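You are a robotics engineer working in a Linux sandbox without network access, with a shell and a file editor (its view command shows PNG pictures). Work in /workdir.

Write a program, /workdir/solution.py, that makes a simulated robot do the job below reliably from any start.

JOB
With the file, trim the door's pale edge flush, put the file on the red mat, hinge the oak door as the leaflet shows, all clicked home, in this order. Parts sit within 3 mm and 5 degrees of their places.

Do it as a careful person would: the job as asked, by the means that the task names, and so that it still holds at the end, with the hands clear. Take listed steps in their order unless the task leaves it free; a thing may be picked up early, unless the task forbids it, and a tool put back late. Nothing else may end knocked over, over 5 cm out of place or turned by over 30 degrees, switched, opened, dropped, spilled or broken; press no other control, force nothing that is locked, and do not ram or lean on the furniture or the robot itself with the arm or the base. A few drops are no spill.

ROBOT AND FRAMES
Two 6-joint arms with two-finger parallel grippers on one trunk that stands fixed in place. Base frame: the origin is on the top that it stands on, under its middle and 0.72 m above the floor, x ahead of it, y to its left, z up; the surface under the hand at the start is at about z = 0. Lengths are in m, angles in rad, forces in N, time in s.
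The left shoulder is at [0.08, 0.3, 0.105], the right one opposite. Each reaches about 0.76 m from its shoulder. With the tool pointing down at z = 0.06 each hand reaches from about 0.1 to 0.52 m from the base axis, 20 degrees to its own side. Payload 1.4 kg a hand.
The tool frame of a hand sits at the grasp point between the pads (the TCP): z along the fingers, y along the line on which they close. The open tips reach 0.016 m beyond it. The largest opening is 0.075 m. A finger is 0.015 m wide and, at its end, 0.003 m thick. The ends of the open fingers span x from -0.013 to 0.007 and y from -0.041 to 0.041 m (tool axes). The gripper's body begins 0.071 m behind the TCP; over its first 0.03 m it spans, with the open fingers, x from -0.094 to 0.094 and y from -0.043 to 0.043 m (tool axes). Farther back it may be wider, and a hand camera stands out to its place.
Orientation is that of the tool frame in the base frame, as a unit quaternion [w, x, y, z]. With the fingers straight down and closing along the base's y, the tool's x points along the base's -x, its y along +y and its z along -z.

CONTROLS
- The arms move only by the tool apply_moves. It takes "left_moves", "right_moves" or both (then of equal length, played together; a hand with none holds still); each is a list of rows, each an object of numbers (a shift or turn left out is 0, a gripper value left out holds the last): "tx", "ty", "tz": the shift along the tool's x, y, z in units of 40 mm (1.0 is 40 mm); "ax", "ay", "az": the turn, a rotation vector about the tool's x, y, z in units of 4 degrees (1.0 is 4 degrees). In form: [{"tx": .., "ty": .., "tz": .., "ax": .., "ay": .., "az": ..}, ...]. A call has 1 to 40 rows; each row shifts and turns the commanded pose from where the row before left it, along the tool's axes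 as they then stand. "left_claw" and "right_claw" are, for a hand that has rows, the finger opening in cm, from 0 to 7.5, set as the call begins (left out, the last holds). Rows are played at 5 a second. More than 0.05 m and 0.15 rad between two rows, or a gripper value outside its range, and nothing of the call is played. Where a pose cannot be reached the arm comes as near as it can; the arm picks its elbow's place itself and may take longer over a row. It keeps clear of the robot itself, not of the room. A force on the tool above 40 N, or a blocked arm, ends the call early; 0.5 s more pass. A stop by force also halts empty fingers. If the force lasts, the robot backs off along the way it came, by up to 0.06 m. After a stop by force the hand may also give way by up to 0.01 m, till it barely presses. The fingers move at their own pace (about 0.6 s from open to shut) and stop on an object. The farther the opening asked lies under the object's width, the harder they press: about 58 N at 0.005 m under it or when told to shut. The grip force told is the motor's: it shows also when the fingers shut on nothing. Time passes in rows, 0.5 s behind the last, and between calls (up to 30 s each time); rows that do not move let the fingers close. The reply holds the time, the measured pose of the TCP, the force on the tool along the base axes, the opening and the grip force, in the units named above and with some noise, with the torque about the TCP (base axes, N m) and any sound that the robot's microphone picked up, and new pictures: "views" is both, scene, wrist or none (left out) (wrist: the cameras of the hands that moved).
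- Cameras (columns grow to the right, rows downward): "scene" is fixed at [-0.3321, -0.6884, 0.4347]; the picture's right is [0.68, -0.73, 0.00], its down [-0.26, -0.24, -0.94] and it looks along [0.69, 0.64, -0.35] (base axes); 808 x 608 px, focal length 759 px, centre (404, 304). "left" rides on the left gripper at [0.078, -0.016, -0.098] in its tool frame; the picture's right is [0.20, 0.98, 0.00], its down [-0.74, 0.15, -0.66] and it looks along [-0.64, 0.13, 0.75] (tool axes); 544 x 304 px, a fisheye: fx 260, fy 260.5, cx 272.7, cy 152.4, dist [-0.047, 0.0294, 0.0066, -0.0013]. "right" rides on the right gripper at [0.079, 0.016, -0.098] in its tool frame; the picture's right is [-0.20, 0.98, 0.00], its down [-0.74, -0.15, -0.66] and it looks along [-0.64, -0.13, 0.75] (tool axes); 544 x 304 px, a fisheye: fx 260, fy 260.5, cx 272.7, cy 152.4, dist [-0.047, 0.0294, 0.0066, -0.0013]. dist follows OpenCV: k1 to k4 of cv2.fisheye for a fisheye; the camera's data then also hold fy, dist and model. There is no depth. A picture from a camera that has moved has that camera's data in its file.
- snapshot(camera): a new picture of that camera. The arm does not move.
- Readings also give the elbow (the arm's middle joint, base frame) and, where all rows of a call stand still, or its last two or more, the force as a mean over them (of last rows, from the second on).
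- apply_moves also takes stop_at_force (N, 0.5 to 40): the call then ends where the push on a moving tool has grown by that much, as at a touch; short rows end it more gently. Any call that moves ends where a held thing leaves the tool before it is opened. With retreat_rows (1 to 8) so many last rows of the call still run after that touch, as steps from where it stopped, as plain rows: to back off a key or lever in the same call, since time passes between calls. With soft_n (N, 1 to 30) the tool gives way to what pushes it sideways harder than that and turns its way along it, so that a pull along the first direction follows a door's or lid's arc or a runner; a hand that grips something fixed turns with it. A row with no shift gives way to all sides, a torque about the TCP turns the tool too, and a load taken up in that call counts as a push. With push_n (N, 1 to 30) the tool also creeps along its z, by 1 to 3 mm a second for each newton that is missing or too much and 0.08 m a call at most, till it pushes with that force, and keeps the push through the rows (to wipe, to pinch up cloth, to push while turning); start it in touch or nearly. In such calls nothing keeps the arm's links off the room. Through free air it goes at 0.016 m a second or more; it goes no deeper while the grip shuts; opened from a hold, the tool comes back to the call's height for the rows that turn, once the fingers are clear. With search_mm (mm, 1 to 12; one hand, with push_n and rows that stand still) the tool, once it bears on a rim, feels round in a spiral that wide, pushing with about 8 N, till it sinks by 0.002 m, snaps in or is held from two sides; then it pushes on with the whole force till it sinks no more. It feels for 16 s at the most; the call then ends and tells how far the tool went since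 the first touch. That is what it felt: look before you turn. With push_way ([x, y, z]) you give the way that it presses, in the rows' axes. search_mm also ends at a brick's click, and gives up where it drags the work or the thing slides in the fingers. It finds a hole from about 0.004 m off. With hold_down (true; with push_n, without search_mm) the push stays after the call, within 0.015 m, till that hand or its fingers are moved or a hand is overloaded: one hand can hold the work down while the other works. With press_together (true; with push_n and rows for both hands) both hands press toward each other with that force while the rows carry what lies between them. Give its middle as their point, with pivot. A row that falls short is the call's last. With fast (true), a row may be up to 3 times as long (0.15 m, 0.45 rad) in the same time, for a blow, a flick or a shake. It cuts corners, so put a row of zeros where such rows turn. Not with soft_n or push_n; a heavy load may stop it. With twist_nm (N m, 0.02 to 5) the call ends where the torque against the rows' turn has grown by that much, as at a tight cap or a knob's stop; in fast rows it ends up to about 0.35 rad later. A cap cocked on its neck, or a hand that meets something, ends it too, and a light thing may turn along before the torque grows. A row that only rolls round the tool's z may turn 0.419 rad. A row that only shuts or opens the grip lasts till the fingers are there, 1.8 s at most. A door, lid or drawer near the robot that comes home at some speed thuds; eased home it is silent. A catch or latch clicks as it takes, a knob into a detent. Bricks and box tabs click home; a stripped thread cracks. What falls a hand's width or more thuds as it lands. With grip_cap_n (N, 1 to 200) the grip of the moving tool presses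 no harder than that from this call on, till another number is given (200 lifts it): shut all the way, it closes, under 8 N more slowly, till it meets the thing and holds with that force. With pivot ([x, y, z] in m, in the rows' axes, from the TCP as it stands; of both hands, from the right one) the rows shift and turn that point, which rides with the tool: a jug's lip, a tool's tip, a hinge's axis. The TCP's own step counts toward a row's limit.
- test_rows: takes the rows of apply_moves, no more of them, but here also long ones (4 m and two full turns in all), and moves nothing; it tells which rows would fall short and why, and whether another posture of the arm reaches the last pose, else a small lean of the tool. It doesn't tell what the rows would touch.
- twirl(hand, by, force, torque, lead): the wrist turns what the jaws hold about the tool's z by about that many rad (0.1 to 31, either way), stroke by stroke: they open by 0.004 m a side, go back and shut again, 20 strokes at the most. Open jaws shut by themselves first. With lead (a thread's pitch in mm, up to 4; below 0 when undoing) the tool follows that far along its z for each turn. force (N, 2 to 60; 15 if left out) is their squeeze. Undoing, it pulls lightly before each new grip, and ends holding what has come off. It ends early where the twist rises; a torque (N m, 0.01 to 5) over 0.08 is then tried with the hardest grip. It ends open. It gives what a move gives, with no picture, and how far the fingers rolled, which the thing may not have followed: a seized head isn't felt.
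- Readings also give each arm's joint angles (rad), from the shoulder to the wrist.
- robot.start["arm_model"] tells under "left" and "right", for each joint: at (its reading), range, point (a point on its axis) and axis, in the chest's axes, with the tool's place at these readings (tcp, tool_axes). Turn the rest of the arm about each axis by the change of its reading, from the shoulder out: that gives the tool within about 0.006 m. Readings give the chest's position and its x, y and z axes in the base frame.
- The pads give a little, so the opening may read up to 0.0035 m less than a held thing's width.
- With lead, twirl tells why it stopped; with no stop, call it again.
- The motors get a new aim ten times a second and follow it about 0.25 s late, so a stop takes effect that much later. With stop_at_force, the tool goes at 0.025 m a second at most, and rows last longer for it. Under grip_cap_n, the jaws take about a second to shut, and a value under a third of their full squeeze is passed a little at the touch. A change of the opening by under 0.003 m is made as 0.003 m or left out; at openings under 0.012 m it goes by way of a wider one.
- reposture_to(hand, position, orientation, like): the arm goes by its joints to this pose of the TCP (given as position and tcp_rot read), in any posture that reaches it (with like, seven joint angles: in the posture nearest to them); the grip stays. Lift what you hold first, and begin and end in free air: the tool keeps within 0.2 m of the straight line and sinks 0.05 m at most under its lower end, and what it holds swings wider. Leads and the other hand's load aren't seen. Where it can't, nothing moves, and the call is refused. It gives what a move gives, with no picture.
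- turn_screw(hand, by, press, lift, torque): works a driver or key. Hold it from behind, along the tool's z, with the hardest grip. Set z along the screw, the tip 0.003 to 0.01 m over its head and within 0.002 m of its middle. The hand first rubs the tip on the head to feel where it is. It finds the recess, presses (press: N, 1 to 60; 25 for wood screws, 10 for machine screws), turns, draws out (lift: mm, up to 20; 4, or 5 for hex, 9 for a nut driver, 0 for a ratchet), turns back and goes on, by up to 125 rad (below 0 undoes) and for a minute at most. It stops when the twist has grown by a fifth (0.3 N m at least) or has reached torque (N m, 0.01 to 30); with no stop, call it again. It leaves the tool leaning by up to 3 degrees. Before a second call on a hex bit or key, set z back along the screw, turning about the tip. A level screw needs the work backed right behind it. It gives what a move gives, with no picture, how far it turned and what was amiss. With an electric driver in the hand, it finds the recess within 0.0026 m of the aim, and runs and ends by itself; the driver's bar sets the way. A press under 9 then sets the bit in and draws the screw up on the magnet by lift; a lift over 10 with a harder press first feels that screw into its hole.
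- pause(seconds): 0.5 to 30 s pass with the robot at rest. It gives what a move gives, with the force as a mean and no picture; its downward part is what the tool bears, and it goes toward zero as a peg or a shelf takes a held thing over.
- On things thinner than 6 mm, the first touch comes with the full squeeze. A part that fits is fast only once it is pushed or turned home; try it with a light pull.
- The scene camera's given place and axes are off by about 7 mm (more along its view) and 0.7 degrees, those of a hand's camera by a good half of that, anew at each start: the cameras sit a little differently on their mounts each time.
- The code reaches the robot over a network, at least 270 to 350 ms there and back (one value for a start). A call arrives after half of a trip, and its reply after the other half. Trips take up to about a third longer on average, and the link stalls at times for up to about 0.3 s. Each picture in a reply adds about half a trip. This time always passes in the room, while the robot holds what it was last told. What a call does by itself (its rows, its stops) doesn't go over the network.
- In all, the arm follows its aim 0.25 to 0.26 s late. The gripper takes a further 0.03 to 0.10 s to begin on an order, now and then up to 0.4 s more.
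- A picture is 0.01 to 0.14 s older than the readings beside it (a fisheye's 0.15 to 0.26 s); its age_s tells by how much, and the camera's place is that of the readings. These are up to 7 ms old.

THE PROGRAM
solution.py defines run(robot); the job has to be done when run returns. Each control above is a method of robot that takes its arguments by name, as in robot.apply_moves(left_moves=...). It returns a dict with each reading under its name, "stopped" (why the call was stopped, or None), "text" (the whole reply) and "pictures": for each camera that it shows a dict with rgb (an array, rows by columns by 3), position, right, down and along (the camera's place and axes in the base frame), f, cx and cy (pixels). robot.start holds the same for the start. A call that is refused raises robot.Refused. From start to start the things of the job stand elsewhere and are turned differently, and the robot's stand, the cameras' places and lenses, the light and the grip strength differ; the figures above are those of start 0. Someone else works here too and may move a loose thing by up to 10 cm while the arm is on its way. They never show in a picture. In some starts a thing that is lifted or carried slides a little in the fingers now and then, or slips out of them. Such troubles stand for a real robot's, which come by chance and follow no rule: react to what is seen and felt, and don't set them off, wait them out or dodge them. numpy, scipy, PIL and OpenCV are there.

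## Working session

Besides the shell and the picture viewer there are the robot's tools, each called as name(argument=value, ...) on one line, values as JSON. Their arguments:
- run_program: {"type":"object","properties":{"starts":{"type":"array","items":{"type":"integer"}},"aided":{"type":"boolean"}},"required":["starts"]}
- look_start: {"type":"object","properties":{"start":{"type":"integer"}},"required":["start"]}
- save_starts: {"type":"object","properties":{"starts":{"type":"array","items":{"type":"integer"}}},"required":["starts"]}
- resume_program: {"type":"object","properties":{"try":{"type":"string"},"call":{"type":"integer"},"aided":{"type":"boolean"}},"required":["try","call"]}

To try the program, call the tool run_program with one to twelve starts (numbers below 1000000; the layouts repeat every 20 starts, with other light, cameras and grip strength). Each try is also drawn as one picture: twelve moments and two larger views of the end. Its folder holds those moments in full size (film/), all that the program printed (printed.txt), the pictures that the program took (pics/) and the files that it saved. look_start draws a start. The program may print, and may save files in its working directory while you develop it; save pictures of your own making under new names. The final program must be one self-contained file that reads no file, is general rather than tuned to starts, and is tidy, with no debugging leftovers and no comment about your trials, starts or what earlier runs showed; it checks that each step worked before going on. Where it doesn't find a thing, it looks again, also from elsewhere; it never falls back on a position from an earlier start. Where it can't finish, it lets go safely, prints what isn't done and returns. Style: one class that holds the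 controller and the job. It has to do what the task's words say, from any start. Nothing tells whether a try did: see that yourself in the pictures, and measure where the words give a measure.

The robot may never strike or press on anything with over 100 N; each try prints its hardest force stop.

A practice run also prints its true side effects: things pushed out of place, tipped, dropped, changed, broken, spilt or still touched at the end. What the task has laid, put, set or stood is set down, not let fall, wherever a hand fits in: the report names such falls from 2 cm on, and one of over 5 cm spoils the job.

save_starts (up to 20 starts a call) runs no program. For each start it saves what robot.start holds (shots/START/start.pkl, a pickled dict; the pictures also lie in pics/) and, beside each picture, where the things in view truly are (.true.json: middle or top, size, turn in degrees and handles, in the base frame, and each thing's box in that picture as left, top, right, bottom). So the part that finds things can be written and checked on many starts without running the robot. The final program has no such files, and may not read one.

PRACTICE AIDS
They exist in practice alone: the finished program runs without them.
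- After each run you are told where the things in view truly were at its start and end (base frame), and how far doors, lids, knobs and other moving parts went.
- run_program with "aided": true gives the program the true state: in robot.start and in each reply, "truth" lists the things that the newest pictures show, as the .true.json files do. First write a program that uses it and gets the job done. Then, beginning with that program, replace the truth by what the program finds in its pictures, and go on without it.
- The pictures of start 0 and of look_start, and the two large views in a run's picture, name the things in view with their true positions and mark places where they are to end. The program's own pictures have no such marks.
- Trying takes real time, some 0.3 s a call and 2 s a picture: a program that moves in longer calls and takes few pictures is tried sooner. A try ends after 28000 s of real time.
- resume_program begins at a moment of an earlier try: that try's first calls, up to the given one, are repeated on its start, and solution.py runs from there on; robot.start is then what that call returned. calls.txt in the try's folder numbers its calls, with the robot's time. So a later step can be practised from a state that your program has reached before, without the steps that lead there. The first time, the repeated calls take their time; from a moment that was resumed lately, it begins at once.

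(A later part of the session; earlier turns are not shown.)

```bash
cd /workdir; cat dev/src/47_room.py dev/src/50_sight.py
```

```text
    # ------------------------------------------------------------------ keeping clear of things

    def ground(self, without=None):
        """The heights of the floor and of the known things that lie on it."""
        things = np.zeros_like(self.floor)
        solids = [apply(part.pose, solid.corners) for part in self.parts for solid in part.shape.solids
                  if part is not without and part.in_hand is None]
        for corners in sorted(solids, key=lambda corners: corners[:, 2].max()):
            draw_level(things, corners[:, :2], corners[:, 2].max())
        return np.maximum(self.floor, things)

    def room(self, without=None, margin=1):
        """Height maps of all that stands on the table: a tight and a loose one for poses, and one for routes.

        The tight one keeps that margin (mm) round the things on the ground; below 0 the fingers may brush them.
        """
        ground, (tall, feet) = self.ground(without), np.zeros((2,) + MAP_SIZE, np.float32)
        leaflets = np.arange(MAP_SIZE[0]) / 1000 + MAP_CORNER[0] - BOARD_HALF[0] + 0.002
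        tall += np.clip(2.7 * leaflets, 0, 0.3)[:, None]
        tall[:, round(1000 * (WALL_Y - MAP_CORNER[1])):] = 0.6
        for hand in HANDS:
            draw_level(tall, rectangle(-0.035, 0.035, 0.095), 0.004, self.foot(hand)[:2])
            draw_level(tall, circle(0.051), 0.3, self.foot(hand)[:2])
            draw_level(feet, rectangle(-0.045, 0.045, 0.113), 0.075, self.foot(hand)[:2])
        draw_level(tall, circle(0.055), 0.5, inverse(self.board)[:2, 3])
        maps = [np.maximum(widened(ground, cells), widened(tall, more)) for cells, more in ((margin, 7), (4, 10), (12, 0))]
        return maps[:2] + [np.maximum(maps[2], feet)]

    def gripper_points(self, tools, openings):
        openings = np.asarray(openings)[..., None, None]
        return apply(tools, self.gripper.points + openings / 2 * self.gripper.sides[:, None] * EY)

    def elbow_room(self, hand, joints, openings):
        """How far the hand stays from the limit that the robot keeps round itself, and from the other arm."""
        arm = self.arms[hand]
        mirror = np.array([1, np.sign(arm.points[0, 1]), 1])
        balls = np.vstack([HAND_BALLS, FINGER_BALLS, FINGER_BALLS * (1, -1, 1, 1)])
        sides = np.repeat((0, 0.5, -0.5), (len(HAND_BALLS), len(FINGER_BALLS), len(FINGER_BALLS)))[:, None] * EY
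        middles = apply(self.chain(arm, joints)[0], (balls[:, :3] + np.asarray(openings)[..., None, None] * sides) * mirror)
        other = middles - arm.points[0] * (1, -1, 0)
        gaps = length(other - np.minimum(other[..., 2:], 0.35) * EZ) - np.interp(other[..., 2], (0.02, 0.1), (0.04, 0.075))
        middles[..., 1] = np.abs(middles[..., 1])
        for ball in BODY_BALLS:
            gaps = np.minimum(gaps, length(middles - ball[:3]) - ball[3])
        return (gaps - balls[:, 3]).min(-1)

    def pose_costs(self, hand, tools, openings, room, margin=0.0):
        """How awkward each tool pose is; infinite where it is out of reach or has less than margin under it."""
        costs, openings = np.full(len(tools), np.inf), np.broadcast_to(openings, len(tools))
        for first in range(0, len(tools), 4000):
            joints, raised = (self.solve(hand, shifted(tools[first:first + 4000], lift * EZ), 0) for lift in (0, 0.03))
            slack = np.minimum(self.slack(hand, joints), self.slack(hand, raised) + 0.03)
            some, joints, slack = first + np.flatnonzero(slack > 0.05), joints[slack > 0.05], slack[slack > 0.05]
            points = self.gripper_points(tools[some], openings[some]) - np.outer(self.gripper.margins, EZ)
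            tight, loose = (gap_under(heights, points) - margin for heights in room[:2])
            free = self.elbow_room(hand, joints, openings[some])
            lean = np.degrees(np.arccos(-tools[some, 2, 2].clip(-1, 1)))
            cost = 0.06 / slack + (lean / 45) ** 2 + 0.15 * joints[:, 5] ** 2 + 2 * np.clip(1 - free / 0.025, 0, 1)
            cost += np.clip(-loose / 0.002, 0, 1) + np.clip(1 - tight / 0.0015, 0, 1)
            costs[some] = np.where((tight > 0) & (free > 0), cost, np.inf)
        for other, tool in self.shunned:
            apart = length(tools[:, :3, 3] - tool[:3, 3]) / 0.03 + (3 - (tools * tool)[:, :3, :3].sum((1, 2))) / 0.15
            costs += 6 * np.clip(1 - apart, 0, 1) * (other == hand)
        return costs

    def route(self, hand, stations, heights, margin):
        """Joint readings through these stations, raised so that margin stays under the gripper and what it holds."""
        arm = self.arms[hand]
        path = np.vstack([np.linspace(first, second, int(np.abs(second - first).max() / 0.07) + 2)
                          for first, second in zip(stations, stations[1:])])
        tools = self.true_chain(hand, path)[0] @ arm.local
        points = [self.gripper_points(tools, opening) for opening in (self.opening(hand), 0.075 * (arm.held is None))]
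        if arm.held is not None:
            points[1] = apply(tools @ arm.held.in_hand, arm.held.shape.outline)
        lifts = np.clip(margin - gap_under(heights, np.concatenate(points, 1)), 0, None)
        path = self.solve(hand, shifted(tools, cv2.dilate(lifts[:, None], np.ones((3, 1))) * EZ))
        ways = np.vstack([stations[0], path])
        fits = lifts.max() < 0.14 and all(room.min() > min(room[0] - 0.005, 0) for room in
                                          (self.slack(hand, ways), self.elbow_room(hand, ways, self.opening(hand)) + 0.005))
        return np.vstack([path, stations[-1]]) if fits else None

    def travel(self, hand, target, **options):
        """Takes the tool to target over all that is in its way, after the other hand has made room."""
        other = HANDS[hand == "left"]
        if not self.arms[other].parked and not self.park(other):
            return False
        self.arms[hand].parked = False
        return self.go_over(hand, target, **options)

    def go_over(self, hand, target, **options):
        arm, heights = self.arms[hand], self.room()[2]
        arm.local = np.eye(4)
        here, there = self.read_joints(hand), self.solve(hand, target)
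        middle = self.solve(hand, tool_pose(self.foot(hand) + (0.24, 0, 0.14), 0, 5))
        middle[0] = (here[0] + there[0]) / 2
        out, back = (np.r_[np.clip(0.5 * joints[0], -0.5, 0.5), joints[1:]] for joints in (here, there))
        wide = self.solve(hand, shifted(np.array([self.tool(hand), target]), (0.07, 0, 0.035)))
        for stations in ((here, there), (here, *wide, there), (here, middle, there), (here, wide[0], middle, there),
                         (here, middle, wide[1], there), (here, out, middle, back, there)):
            for margin in (0.05, 0.025, 0.008) if arm.held is None else (0.022, 0.008):
                path = self.route(hand, stations, heights, margin)
                if path is not None:
                    done = self.follow(hand, path, 0.045, rest=2, **options)
                    arm.aim = arm.aim - (0.35 * self.astray(hand) if done else 0)
                    return done
        return False

    def park(self, hand):
        side = 1 if hand == "left" else -1
        self.arms[hand].parked = self.go_over(hand, tool_pose(self.foot(hand) + (0.2, side * 0.12, 0.18), side * 20, 5))
        return self.arms[hand].parked

    def gaze(self, hand, spot, swerve, distance, ahead=False):
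        """A view of spot from about that distance; None if there is none.

        It looks about swerve degrees off the arm's own line or, with ahead, off the board's x axis.
        """
        way, eye = EX if ahead else spot - self.foot(hand), self.mount(hand)[:3, 3]
        turns, leans, choice = combinations(np.arange(-90, 91, 10.0), np.arange(-48, 41, 8.0), np.arange(6))
        scales, lows = np.array([(1, 1.12, 1.3, 1, 0.85, 0.7), (0, 0, 0, 1, 1, 1)])[:, choice.astype(int)]
        tools = tool_pose((0, 0, 0), np.degrees(np.arctan2(way[1], way[0])) + swerve + turns, 5 + leans + 12 * lows)
        aims = eye + unit(TIP + np.outer(0.012 + 0.023 * lows, EX) - eye) * distance * scales[:, None]
        tools = shifted(tools, spot - apply(tools, aims[:, None])[:, 0])
        costs = self.pose_costs(hand, tools, 0.075, self.room(), 0.015) + np.abs(turns) / 20 + np.abs(leans) / 16
        costs += 8 * np.clip(scales - 1, 0, None) + 2 * np.clip(1 - scales, 0, None) + 0.6 * lows
        eyes = apply(tools, eye)
        costs[~unblocked(eyes, spot + 0.002 * EZ) | ahead & (unit(spot - eyes)[:, 0] < 0.38)] = np.inf
        if np.isfinite(costs.min()) and self.travel(hand, tools[costs.argmin()], claw=0.075, picture=True):
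            return self.look(hand)
        return None

    def nearest_hands(self, spot):
        """The hands in the order in which they suit a look at spot; one that is at work comes first if it can."""
        return sorted(HANDS, key=lambda hand: length(spot - self.foot(hand)) + 0.12 * self.arms[hand].parked)

    def views_of(self, spot, swerves, distance, ahead=False):
        """Views of spot from several sides, by the first hand that gets any."""
        for hand in self.nearest_hands(spot):
            views = list(filter(None, (self.gaze(hand, spot, swerve, distance, ahead) for swerve in swerves)))
            if views:
                return views
        return []

    # ------------------------------------------------------------------ seeing where the hands are

    def find_board(self, views, weights):
        """Lays the mat's outline over the red that the views show; tells whether it fits."""
        step, best = 0.004, (0, None)
        xs, ys = np.arange(0.0, 0.64, step), np.arange(-0.7, 0.25, step)
        size = np.round(np.array(MAT_HALF) * 2 / step).astype(int)
        outline = np.pad(np.ones(size, np.float32), 8, constant_values=-3)
        for yaw in np.radians(np.arange(-20, 21, 2)):
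            grid = plane_grid(xs, ys, MAT_TOP) @ turn(EZ * yaw).T
            red = sum(weight * sample(redness(view.rgb), project(view, grid)) for view, weight in zip(views, weights))
            scores = cv2.GaussianBlur(cv2.matchTemplate(red, outline, cv2.TM_CCORR), (0, 0), 2)
            if scores.max() > best[0]:
                row, column = np.unravel_index(scores.argmax(), scores.shape) + (np.array(outline.shape) - 1) / 2
                middle = np.array([xs[0] + row * step, ys[0] + column * step - MAT_Y, 0])
                best = (scores.max(), pose(turn(EZ * yaw) @ middle, turn(EZ * yaw)))
        if best[0] < 0.15 * size.prod():
            return False
        self.board = best[1]
        return True

    def gripper_mask(self, view, tool, opening):
        """Where the picture shows the gripper itself or lies outside the lens."""
        rows, columns = np.indices(view.rgb.shape[:2])
        mask = (np.hypot(columns - view.centre[0], rows - view.centre[1]) > 268).astype(np.uint8)
        mask[:2] = mask[-2:] = 1
        hulls = [[(x, y, -0.072) for x in (-0.09, 0.008) for y in np.linspace(-0.05, 0.05, 7)]]
        for sign in (1, -1):
            sections = [[(x, sign * (opening / 2 + y), z) for x in (back, front) for y in (0, thick)]
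                        for z, back, front, thick in FINGER]
            hulls += [first + second for first, second in zip(sections, sections[1:])]
        for hull in hulls:
            fill_hull(mask, view, apply(tool, hull))
        return mask

    def calibrate_mount(self, hand, picture):
        """Places the camera on the hand by where it sees the open fingertips."""
        arm = self.arms[hand]
        view = make_view(picture, arm.mount)
        tips = TIP + np.outer((1, -1), EY) * (self.opening(hand) / 2 + 0.0015)
        found = [find_tip(view, pixel) for pixel in project(view, tips)]
        if any(pixel is None for pixel in found):
            return
        frame = arm.mount
        for _ in range(4):
            miss = (project(view, tips, frame) - found).ravel()
            slopes = np.stack([(project(view, tips, shifted(frame, 1e-6 * axis)) - found).ravel() - miss
                               for axis in np.eye(3)], 1) / 1e-6
            frame = shifted(frame, -np.linalg.lstsq(slopes, miss, rcond=None)[0])
        if np.abs(miss).max() < 1.5 and length(frame[:3, 3] - arm.mount[:3, 3]) < 0.02:
            arm.tips.append(frame[:3, 3])
            arm.mount = pose(np.median(arm.tips, 0), frame[:3, :3])

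    def picture(self, hand):
        """The picture that came with the last move, or else a new one."""
        pictures, self.reading = self.reading.get("pictures") or {}, dict(self.reading, pictures=None)
        if hand not in pictures:
            reply = self.robot.snapshot(camera=hand)
            self.listen(reply)
            pictures = reply["pictures"]
        return pictures[hand]

    def look(self, hand):
        """A picture from the hand, with the camera placed by the board's edges; an unstrained arm learns from it."""
        arm, picture = self.arms[hand], self.picture(hand)
        joints = self.read_joints(hand) - arm.strain
        if len(arm.tips) < 5 and self.opening(hand) > 0.07:
            self.calibrate_mount(hand, picture)
        tool, points, axes = self.true_chain(hand, joints)
        view = make_view(picture, tool @ self.mount(hand))
        view.hand, view.smooth = hand, cv2.GaussianBlur(view.rgb.astype(np.float32), (0, 0), 0.7)
        view.gripper = self.gripper_mask(view, tool, self.opening(hand))
        view.blocked = cv2.dilate(self.hidden(view, tool), np.ones((9, 9), np.uint8))

        eye = view.frame[:3, 3]
        by_joint = np.vstack([np.cross(axes, eye - points).T, axes.T])
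        by_mount = np.vstack([np.cross(tool[:3, :3].T, eye - apply(tool, TIP)).T, tool[:3, :3]])
        by_lean = np.vstack([np.cross((EX, EY), eye - points[0]).T, np.eye(3, 2)])
        slopes = np.hstack([np.eye(6, 3), by_joint, (by_joint * self.loads(arm, joints))[:, 1:5], by_mount, by_lean])
        doubt = slopes @ arm.doubt @ slopes.T + by_joint @ by_joint.T * 0.002 ** 2 + np.diag([4e-4] * 3 + [1e-3] * 3) ** 2
        doubt += (by_joint * arm.strain) @ (by_joint * arm.strain).T / 2
        fits = [fit_board(view, doubt, np.zeros(6), (7, 4, 3, 2.5))]
        if fits[0][2] < 0.9:
            twists = self.random.normal(size=(7, 6)) @ np.linalg.cholesky(doubt).T * np.linspace(0, 1.5, 7)[:, None]
            fits += [fit_board(view, doubt, twist, (3, 2.5, 2.5)) for twist in twists]
        if max(fit[2] for fit in fits) < 0.7 or not arm.sighted:
            fits += [fit_board(view, doubt, twist, (7, 4, 3, 2.5)) for twist in rough_twists(view, 3 * doubt, self.random)]
        twist, left, view.agree = max(fits, key=lambda fit: fit[2])
        view.twist, view.doubt = twist, doubt
        if view.agree > (0.35 if arm.sighted else 0.6):
            gain = arm.doubt @ slopes.T @ np.linalg.inv(doubt) * (not np.any(arm.strain))
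            arm.errors = arm.errors + gain @ twist
            arm.doubt = arm.doubt - gain @ (doubt - left) @ gain.T + np.diag(0.05 * gain @ twist) ** 2
            arm.sighted, view.frame, view.doubt = True, nudged(view.frame, twist), left
        view.tool = view.frame @ inverse(self.mount(hand))
        arm.local = inverse(self.true_chain(hand, joints)[0]) @ view.tool
        return view

    def hidden(self, view, tool):
        """Where the gripper or a known part may hide the board's edges."""
        mask, held = view.gripper.copy(), self.arms[view.hand].held
        for part in self.parts:
            frame = tool @ part.in_hand if part is held else part.pose
            if (frame[:3, 3] - view.frame[:3, 3]) @ view.frame[:3, 2] > 0.03:
                for solid in part.shape.solids:
                    fill_hull(mask, view, apply(frame, solid.corners))
        return mask

    def get_bearings(self):
        """Finds the board, and lets each arm learn its errors from a few looks at it."""
        views, weights = [make_view(self.robot.start["pictures"][camera]) for camera in ("scene", "right")], [1, 0.2]
        for x, y in ((0.3, -0.3), (0.3, -0.15), (0.28, -0.42)):
            self.move("right", tool_pose((x, y, 0.22), 0, 15), rest=2, picture=True)
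            views, weights = views + [make_view(self.picture("right"))], weights + [0.3]
            if self.find_board(views, weights):
                break
        else:
            return False
        for hand, side in (("right", -1), ("left", 1)):
            arm = self.arms[hand]
            stations = ((-0.05, 0.13, 0.2, -15, 15), (-0.1, 0.13, 0.13, -70, 10), (-0.03, 0.12, 0.12, 20, 20),
                        (-0.08, 0.25, 0.13, 0, 0), (-0.05, 0.05, 0.17, -30, 10), (-0.02, 0.2, 0.17, -45, 10))
            for count, (x, y, z, yaw, pitch) in enumerate(stations):
                joints = self.solve(hand, tool_pose((x, side * y, z), side * yaw, pitch))
                if self.slack(hand, joints) > 0 and (count < 4 or not arm.sighted):
                    self.swing(hand, joints, rest=2, picture=True)
                    self.look(hand)
            if not arm.sighted:
                return False
            if hand == "right":
                self.board = self.board @ pose(-arm.errors[:3] * (1, 1, 0))
                arm.errors[:2] = 0
                self.park(hand)
        return True
```

```bash
cd /workdir; ls runs | grep -E "^03[0-4]" | tr '\n' ' '; echo; cat dev/full.py; cat dev/build.sh; for d in runs/033_* runs/034_*; do echo $d $(tail -1 $d/trace.txt); done; df -h /workdir | tail -1
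```

```text
030_start120 030_start121 030_start122 030_start123 030_start124 030_start125 030_start126 030_start127 030_start128 030_start129 030_start130 030_start131 031_start160 031_start161 031_start162 031_start163 031_start164 031_start167 031_start169 031_start170 031_start171 031_start174 031_start176 031_start177 032_start21 032_start22 032_start31 032_start33 032_start34 032_start37 032_start39 032_start45 032_start48 032_start50 032_start60 032_start64 033_start140 033_start141 033_start142 033_start143 033_start147 033_start168 033_start189 033_start190 034_start41 034_start42 034_start44 034_start70 034_start71 034_start74 034_start77 034_start80 034_start85 034_start88 034_start93 034_start99 
import sys, os; sys.path.insert(0,'/workdir/dev')
from exp import *
def run(robot):
    j=Exp(robot); j.go(j.run,1000,4500)
#!/bin/sh
cd /workdir/dev; cat src/*.py > job.py
runs/033_start140 end call 118 real 799 wait 782 cpu 17
runs/033_start141 end call 97 real 711 wait 697 cpu 15
runs/033_start142 end call 113 real 819 wait 800 cpu 18
runs/033_start143 end call 92 real 735 wait 722 cpu 13
runs/033_start147 end call 100 real 803 wait 788 cpu 15
runs/033_start168 end call 98 real 741 wait 726 cpu 14
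runs/033_start189 end call 94 real 703 wait 690 cpu 14
runs/033_start190 end call 98 real 709 wait 692 cpu 17
runs/034_start41 end call 408 real 1703 wait 1450 cpu 141
runs/034_start42 end call 175 real 862 wait 697 cpu 58
runs/034_start44 end call 361 real 1592 wait 1337 cpu 130
runs/034_start70 end call 260 real 1168 wait 940 cpu 94
runs/034_start71 end call 247 real 1054 wait 840 cpu 84
runs/034_start74 end call 555 real 2402 wait 1990 cpu 270
runs/034_start77 end call 484 real 2401 wait 1878 cpu 386
runs/034_start80 end call 279 real 1127 wait 937 cpu 90
runs/034_start85 end call 238 real 1110 wait 912 cpu 76
runs/034_start88 end call 275 real 1246 wait 1047 cpu 75
runs/034_start93 end call 263 real 1164 wait 933 cpu 97
runs/034_start99 end call 452 real 1686 wait 1424 cpu 142
/dev/vda        252G   17G   65G  21% /
```

```bash
cd /workdir; cat dev/src/10_geometry.py dev/src/20_pictures.py
```

```text
# ---------------------------------------------------------------------- geometry
# These take single vectors and poses (4 x 4 matrices) or whole arrays of them.


def turn(vector):
    """Rotation matrix of a rotation vector."""
    vector = np.asarray(vector, float)
    return Rotation.from_rotvec(vector.reshape(-1, 3)).as_matrix().reshape(vector.shape + (3,))


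def turn_about(axis, degrees):
    return turn(np.radians(degrees)[..., None] * np.asarray(axis))


def turn_vector(matrix):
    return Rotation.from_matrix(matrix.reshape(-1, 3, 3)).as_rotvec().reshape(matrix.shape[:-1])


def length(vector):
    return np.linalg.norm(vector, axis=-1)


def unit(vector):
    return np.asarray(vector) / (length(vector)[..., None] + 1e-12)


def wrapped(angle):
    return (angle + np.pi) % (2 * np.pi) - np.pi


def pose(position=(0, 0, 0), rotation=np.eye(3)):
    matrix = np.zeros(np.broadcast_shapes(np.shape(position)[:-1], rotation.shape[:-2]) + (4, 4))
    matrix[..., :3, :3], matrix[..., :3, 3], matrix[..., 3, 3] = rotation, position, 1
    return matrix


def inverse(frame):
    back = np.swapaxes(frame[..., :3, :3], -1, -2)
    return pose(-(back @ frame[..., :3, 3:])[..., 0], back)


def apply(frame, points):
    points = np.asarray(points)
    if points.ndim == 1:
        return frame[..., :3, :3] @ points + frame[..., :3, 3]
    return points @ np.swapaxes(frame[..., :3, :3], -1, -2) + frame[..., None, :3, 3]


def nudged(frame, twist):
    """The frame shifted by twist[:3] and turned about its own origin by twist[3:]."""
    return pose(frame[..., :3, 3] + twist[..., :3], turn(twist[..., 3:]) @ frame[..., :3, :3])


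def shifted(frame, shift):
    return pose(frame[..., :3, 3] + shift, frame[..., :3, :3])


def twist_between(first, second):
    rotation = second[..., :3, :3] @ np.swapaxes(first[..., :3, :3], -1, -2)
    return np.concatenate([second[..., :3, 3] - first[..., :3, 3], turn_vector(rotation)], -1)


def squared_up(axes):
    left, _, right = np.linalg.svd(np.asarray(axes, float))
    return left @ right


def heading(frame):
    """The way of a frame's x axis, seen from above (degrees)."""
    return np.degrees(np.arctan2(frame[..., 1, 0], frame[..., 0, 0]))


def tool_pose(position, yaw=0.0, pitch=0.0):
    """Fingers down, the camera looking along yaw, then leant forward by pitch (degrees)."""
    return pose(position, turn_about(EZ, yaw) @ turn_about(-EY, pitch) @ np.diag([-1.0, 1.0, -1.0]))


def backed_off(tool, distance):
    """The tool raised as steeply as the planes of its fingers allow."""
    closing = tool[..., :3, 1]
    return shifted(tool, distance * unit(EZ - closing[..., 2:] * closing))


def combinations(*choices):
    """A flat array for each list of choices; together they run through all combinations."""
    return [grid.ravel() for grid in np.meshgrid(*choices, indexing="ij")]


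def plane_grid(xs, ys, height):
    return np.stack(np.broadcast_arrays(xs[:, None], ys[None, :], height), -1)


def line(first, second, step):
    """Points and tangents along a straight edge."""
    first, second = np.array(first, float), np.array(second, float)
    count = max(1, round(length(second - first) / step))
    share = (np.arange(count) + 0.5) / count
    return first + share[:, None] * (second - first), np.tile(unit(second - first), (count, 1))


def ring(middle, radius, count):
    """Points and tangents round a level circle."""
    angle = np.arange(count) * 2 * np.pi / count
    return (np.asarray(middle) + radius * np.c_[np.cos(angle), np.sin(angle), 0 * angle],
            np.c_[-np.sin(angle), np.cos(angle), 0 * angle])


def box_entry(eye, rays, low, high):
    """After how many ray lengths each ray from eye enters the box; infinite where it passes by."""
    with np.errstate(all="ignore"):
        first, second = (np.array(low) - eye) / rays, (np.array(high) - eye) / rays
    enter, leave = np.minimum(first, second).max(-1), np.maximum(first, second).min(-1)
    return np.where((enter < leave) & (leave > 0), enter, np.inf)


# ---------------------------------------------------------------------- pictures


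def make_view(picture, frame=None):
    if frame is None:
        frame = pose(picture["position"], squared_up(np.array([picture[k] for k in ("right", "down", "along")]).T))
    return Record(rgb=picture["rgb"], frame=frame, dist=picture.get("dist"),
                  focal=np.array([picture["f"], picture.get("fy", picture["f"])]),
                  centre=np.array([picture["cx"], picture["cy"]]))


def project(view, points, frame=None):
    frame = view.frame if frame is None else frame
    local = (np.asarray(points, float) - frame[:3, 3]) @ frame[:3, :3]
    if view.dist is None:
        return local[..., :2] / np.maximum(local[..., 2:], 1e-3) * view.focal + view.centre
    radius = np.hypot(local[..., 0], local[..., 1]) + 1e-12
    angle = np.minimum(np.arctan2(radius, local[..., 2]), 1.5)
    bent = angle * np.polyval(np.r_[view.dist[::-1], 1], angle * angle)
    return local[..., :2] * (bent / radius)[..., None] * view.focal + view.centre


def sample(image, pixels, border=0, mode=cv2.INTER_LINEAR):
    return cv2.remap(image, np.ascontiguousarray(pixels, np.float32), None, mode, borderValue=border)


def fill_hull(mask, view, points):
    outline = cv2.convexHull(np.round(project(view, points) * 16).astype(np.int32))
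    cv2.fillConvexPoly(mask, outline, 1, shift=4)


def redness(rgb):
    """1 on the red mat, 0 on wood and everything else."""
    rgb = rgb.astype(np.float32) + 4
    ratio = (rgb[..., 0] - 2 * rgb[..., 1] + rgb[..., 2]) / rgb.sum(-1)
    return np.clip((ratio - 0.12) / 0.14, 0, 1)


def find_tip(view, guess):
    """The pixel at the very end of a dark finger, if it stands out from what is behind it."""
    corner, zoom = np.round(guess).astype(int) - 24, 4
    patch = view.rgb[corner[1]:corner[1] + 48, corner[0]:corner[0] + 48].astype(np.float32)
    patch = cv2.resize(patch, None, fx=zoom, fy=zoom, interpolation=cv2.INTER_CUBIC)
    root = patch[-12:].reshape(-1, 3)
    finger = np.median(root[root[:, 0] <= np.percentile(root[:, 0], 20)], 0)
    behind = np.median(patch[:30].reshape(-1, 3), 0) - finger
    if length(behind) < 40:
        return None
    dark = ((patch - finger) @ behind / (behind @ behind) < 0.5).astype(np.uint8)
    _, labels, stats, _ = cv2.connectedComponentsWithStats(dark)
    if len(stats) < 2:
        return None
    rows, columns = np.nonzero(labels == 1 + stats[1:, cv2.CC_STAT_AREA].argmax())
    end = rows < rows.min() + 5
    if rows.min() < 8 or np.ptp(columns[end]) > 36:
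        return None
    return (np.array([columns[end].mean(), rows.min()]) + 0.5) / zoom - 0.5 + corner


def board_edges(eye):
    """The edges of door, board and mat that show from eye: points, tangents and tints.

    A tint is the change of colour from an edge's left to its right; it is zero where any change will do.
    """
    near, far, side = DOOR_X - DOOR_HALF[0], DOOR_X + DOOR_HALF[0], DOOR_HALF[1]
    any_change, lighter, off_wood, off_red = np.zeros(3), np.ones(3) / 3, np.array([-1, 0, 1]), np.array([-0.5, 0.5, 0])
    edges = [(line((far, -side, DOOR_TOP), (far, side, DOOR_TOP), 0.004), any_change)]
    for sign in (1, -1):
        edges.append((line((near, sign * side, DOOR_TOP), (far, sign * side, DOOR_TOP), 0.004), any_change))
        edges.append((ring((CUP_X, sign * CUP_Y, DOOR_TOP), CUP_RADIUS, 24), any_change))
        edges += [(ring((HOLE_X, sign * CUP_Y + y, DOOR_TOP), HOLE_RADIUS, 8), lighter) for y in (HOLE_Y, -HOLE_Y)]
    edges += [(ring((*middle, BOARD_TOP), HOLE_RADIUS, 8), lighter) for middle in HOLDERS["pin"]]
    x, y = BOARD_HALF
    corners = np.array([(x, -0.18, 0), (x, y, 0), (-x, y, 0), (-x, -0.18, 0)])
    for first, second in zip(corners, corners[1:]):
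        outside = np.cross(unit(second - first), EZ) @ (eye - first) / eye[2]
        top = line(first + BOARD_TOP * EZ, second + BOARD_TOP * EZ, 0.005)
        edges += [(top, off_wood)] if outside < 0 else [(line(first, second, 0.005), off_wood)]
        edges += [(top, -lighter)] if outside > 0.15 else []
    corners = [(*np.add(corner, (0, MAT_Y)), MAT_TOP) for corner in rectangle(-MAT_HALF[0], *MAT_HALF)]
    edges += [(line(corners[i - 1], corners[i], 0.005), off_red) for i in range(4)]
    points, tangents, tints = (np.vstack(part) for part in zip(*[(*edge, edge[0] * 0 + tint) for edge, tint in edges]))
    entry = box_entry(eye, points - eye, (near - 0.015, -side - 0.015, 0), (far + 0.015, side + 0.015, 0.056))
    shown = (points[:, 2] == DOOR_TOP) | (entry > 0.985)
    return points[shown], tangents[shown], tints[shown]


def edge_profiles(view, frame, reach):
    """The board's edge points with their normals in the picture, their weights, and the colour change across each.

    The change is sampled in half pixels out to reach; it is negative where the view is blocked.
    """
    points, tangents, tints = board_edges(frame[:3, 3])
    pixels = project(view, points, frame)
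    stride = (project(view, points + tangents * 1e-4, frame) - pixels) * 40
    along = unit(stride)
    normals = np.c_[-along[:, 1], along[:, 0]]
    steps = np.arange(-reach - 0.5, reach + 0.75, 0.5)
    spots = pixels[:, None] + steps[None, :, None] * normals[:, None]
    colours = sum(sample(view.smooth, spots + k * along[:, None]) for k in (-1, 0, 1)) / 3
    change = (colours[:, 2:] - colours[:, :-2]) / (cv2.blur(colours, (21, 1))[:, 1:-1] + 12)
    change = np.where(tints.any(1)[:, None], (change @ tints[:, :, None])[..., 0].clip(0), length(change) / 3 ** 0.5)
    change[sample(view.blocked, spots, 1, cv2.INTER_NEAREST)[:, 1:-1] > 0] = -1e-6
    return points, normals, np.minimum(length(stride) / 4, 1), steps[1:-1], change


def strongest_edges(steps, change, spread):
    """Offset of the likeliest edge in each profile, and whether there is one."""
    rows = np.arange(len(change))
    best = (change * np.exp(-0.5 * (steps / spread) ** 2)).argmax(1)
    for _ in range(2):
        best = np.clip(best, 1, len(steps) - 2)
        best += np.stack([change[rows, best + k] for k in (-1, 0, 1)], 1).argmax(1) - 1
    best = np.clip(best, 1, len(steps) - 2)
    before, peak, after = (change[rows, best + k] for k in (-1, 0, 1))
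    offset = steps[best] + 0.25 * np.clip((before - after) / np.minimum(before - 2 * peak + after, -1e-9), -2, 2)
    return offset, (peak > 0.018) & (before >= 0) & (after >= 0) & (peak >= before) & (peak >= after)


def camera_slopes(view, frame, points, normals):
    """How far each edge point moves across its edge for a twist of the camera."""
    pixels = project(view, points, frame)
    shift = np.stack([((pixels - project(view, points + 1e-6 * axis, frame)) * normals).sum(1) / 1e-6
                      for axis in np.eye(3)], 1)
    return np.hstack([shift, np.cross(points - frame[:3, 3], shift)])


def fit_board(view, doubt, twist, reaches):
    """Moves the camera until the board's edges lie on those of the picture.

    Returns the camera's twist, its remaining doubt and the share of edge points that agree.
    """
    stiffness = np.linalg.inv(doubt)
    for reach in reaches:
        frame = nudged(view.frame, twist)
        points, normals, trust, steps, change = edge_profiles(view, frame, reach + 1)
        offsets, found = strongest_edges(steps, change, reach)
        trust = trust * (change[:, len(steps) // 2] >= 0)
        slopes, begun = camera_slopes(view, frame, points, normals), twist
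        for _ in range(5):
            miss = slopes @ (twist - begun) - offsets
            weights = 3 * found * trust / (1 + (5 * miss / reach) ** 2) ** 2
            normal = slopes.T @ (slopes * weights[:, None]) + stiffness
            twist = twist - np.linalg.solve(normal, slopes.T @ (weights * miss) + stiffness @ twist)
    agree = trust[found & (np.abs(miss) < 0.7)].sum() / max(trust.sum(), 20)
    return twist, np.linalg.inv(normal), agree


def rough_twists(view, doubt, random):
    """A few camera twists that lay the board's edges near strong edges of the picture."""
    points, normals, trust, steps, change = edge_profiles(view, view.frame, 60)
    slopes, root = camera_slopes(view, view.frame, points, normals), np.linalg.cholesky(doubt)
    strength = (trust[:, None] * change ** 2 / (change ** 2 + 0.05 ** 2)).astype(np.float32)
    draws = random.normal(size=(3000, 6))
    for blur, scatter in ((10, 0.3), (6, 0.15), (4, 0.07), (2, 0.03)):
        blurred = cv2.GaussianBlur(strength, (6 * blur + 1, 1), blur)
        columns = np.clip((draws @ root.T @ slopes.T - steps[0]) * 2, 0, len(steps) - 1).astype(int)
        scores = blurred[np.arange(len(points)), columns].sum(1) - 0.3 * (draws ** 2).sum(1)
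        best = draws[np.argsort(-scores)[:40]]
        draws = np.repeat(best, 40, 0) + scatter * random.normal(size=(1600, 6))
    return best[::10] @ root.T
```

```bash
cd /workdir; sh dev/build.sh; cp -r dev/src dev/src_036; cp dev/full.py solution.py
```

```text
(no output)
```

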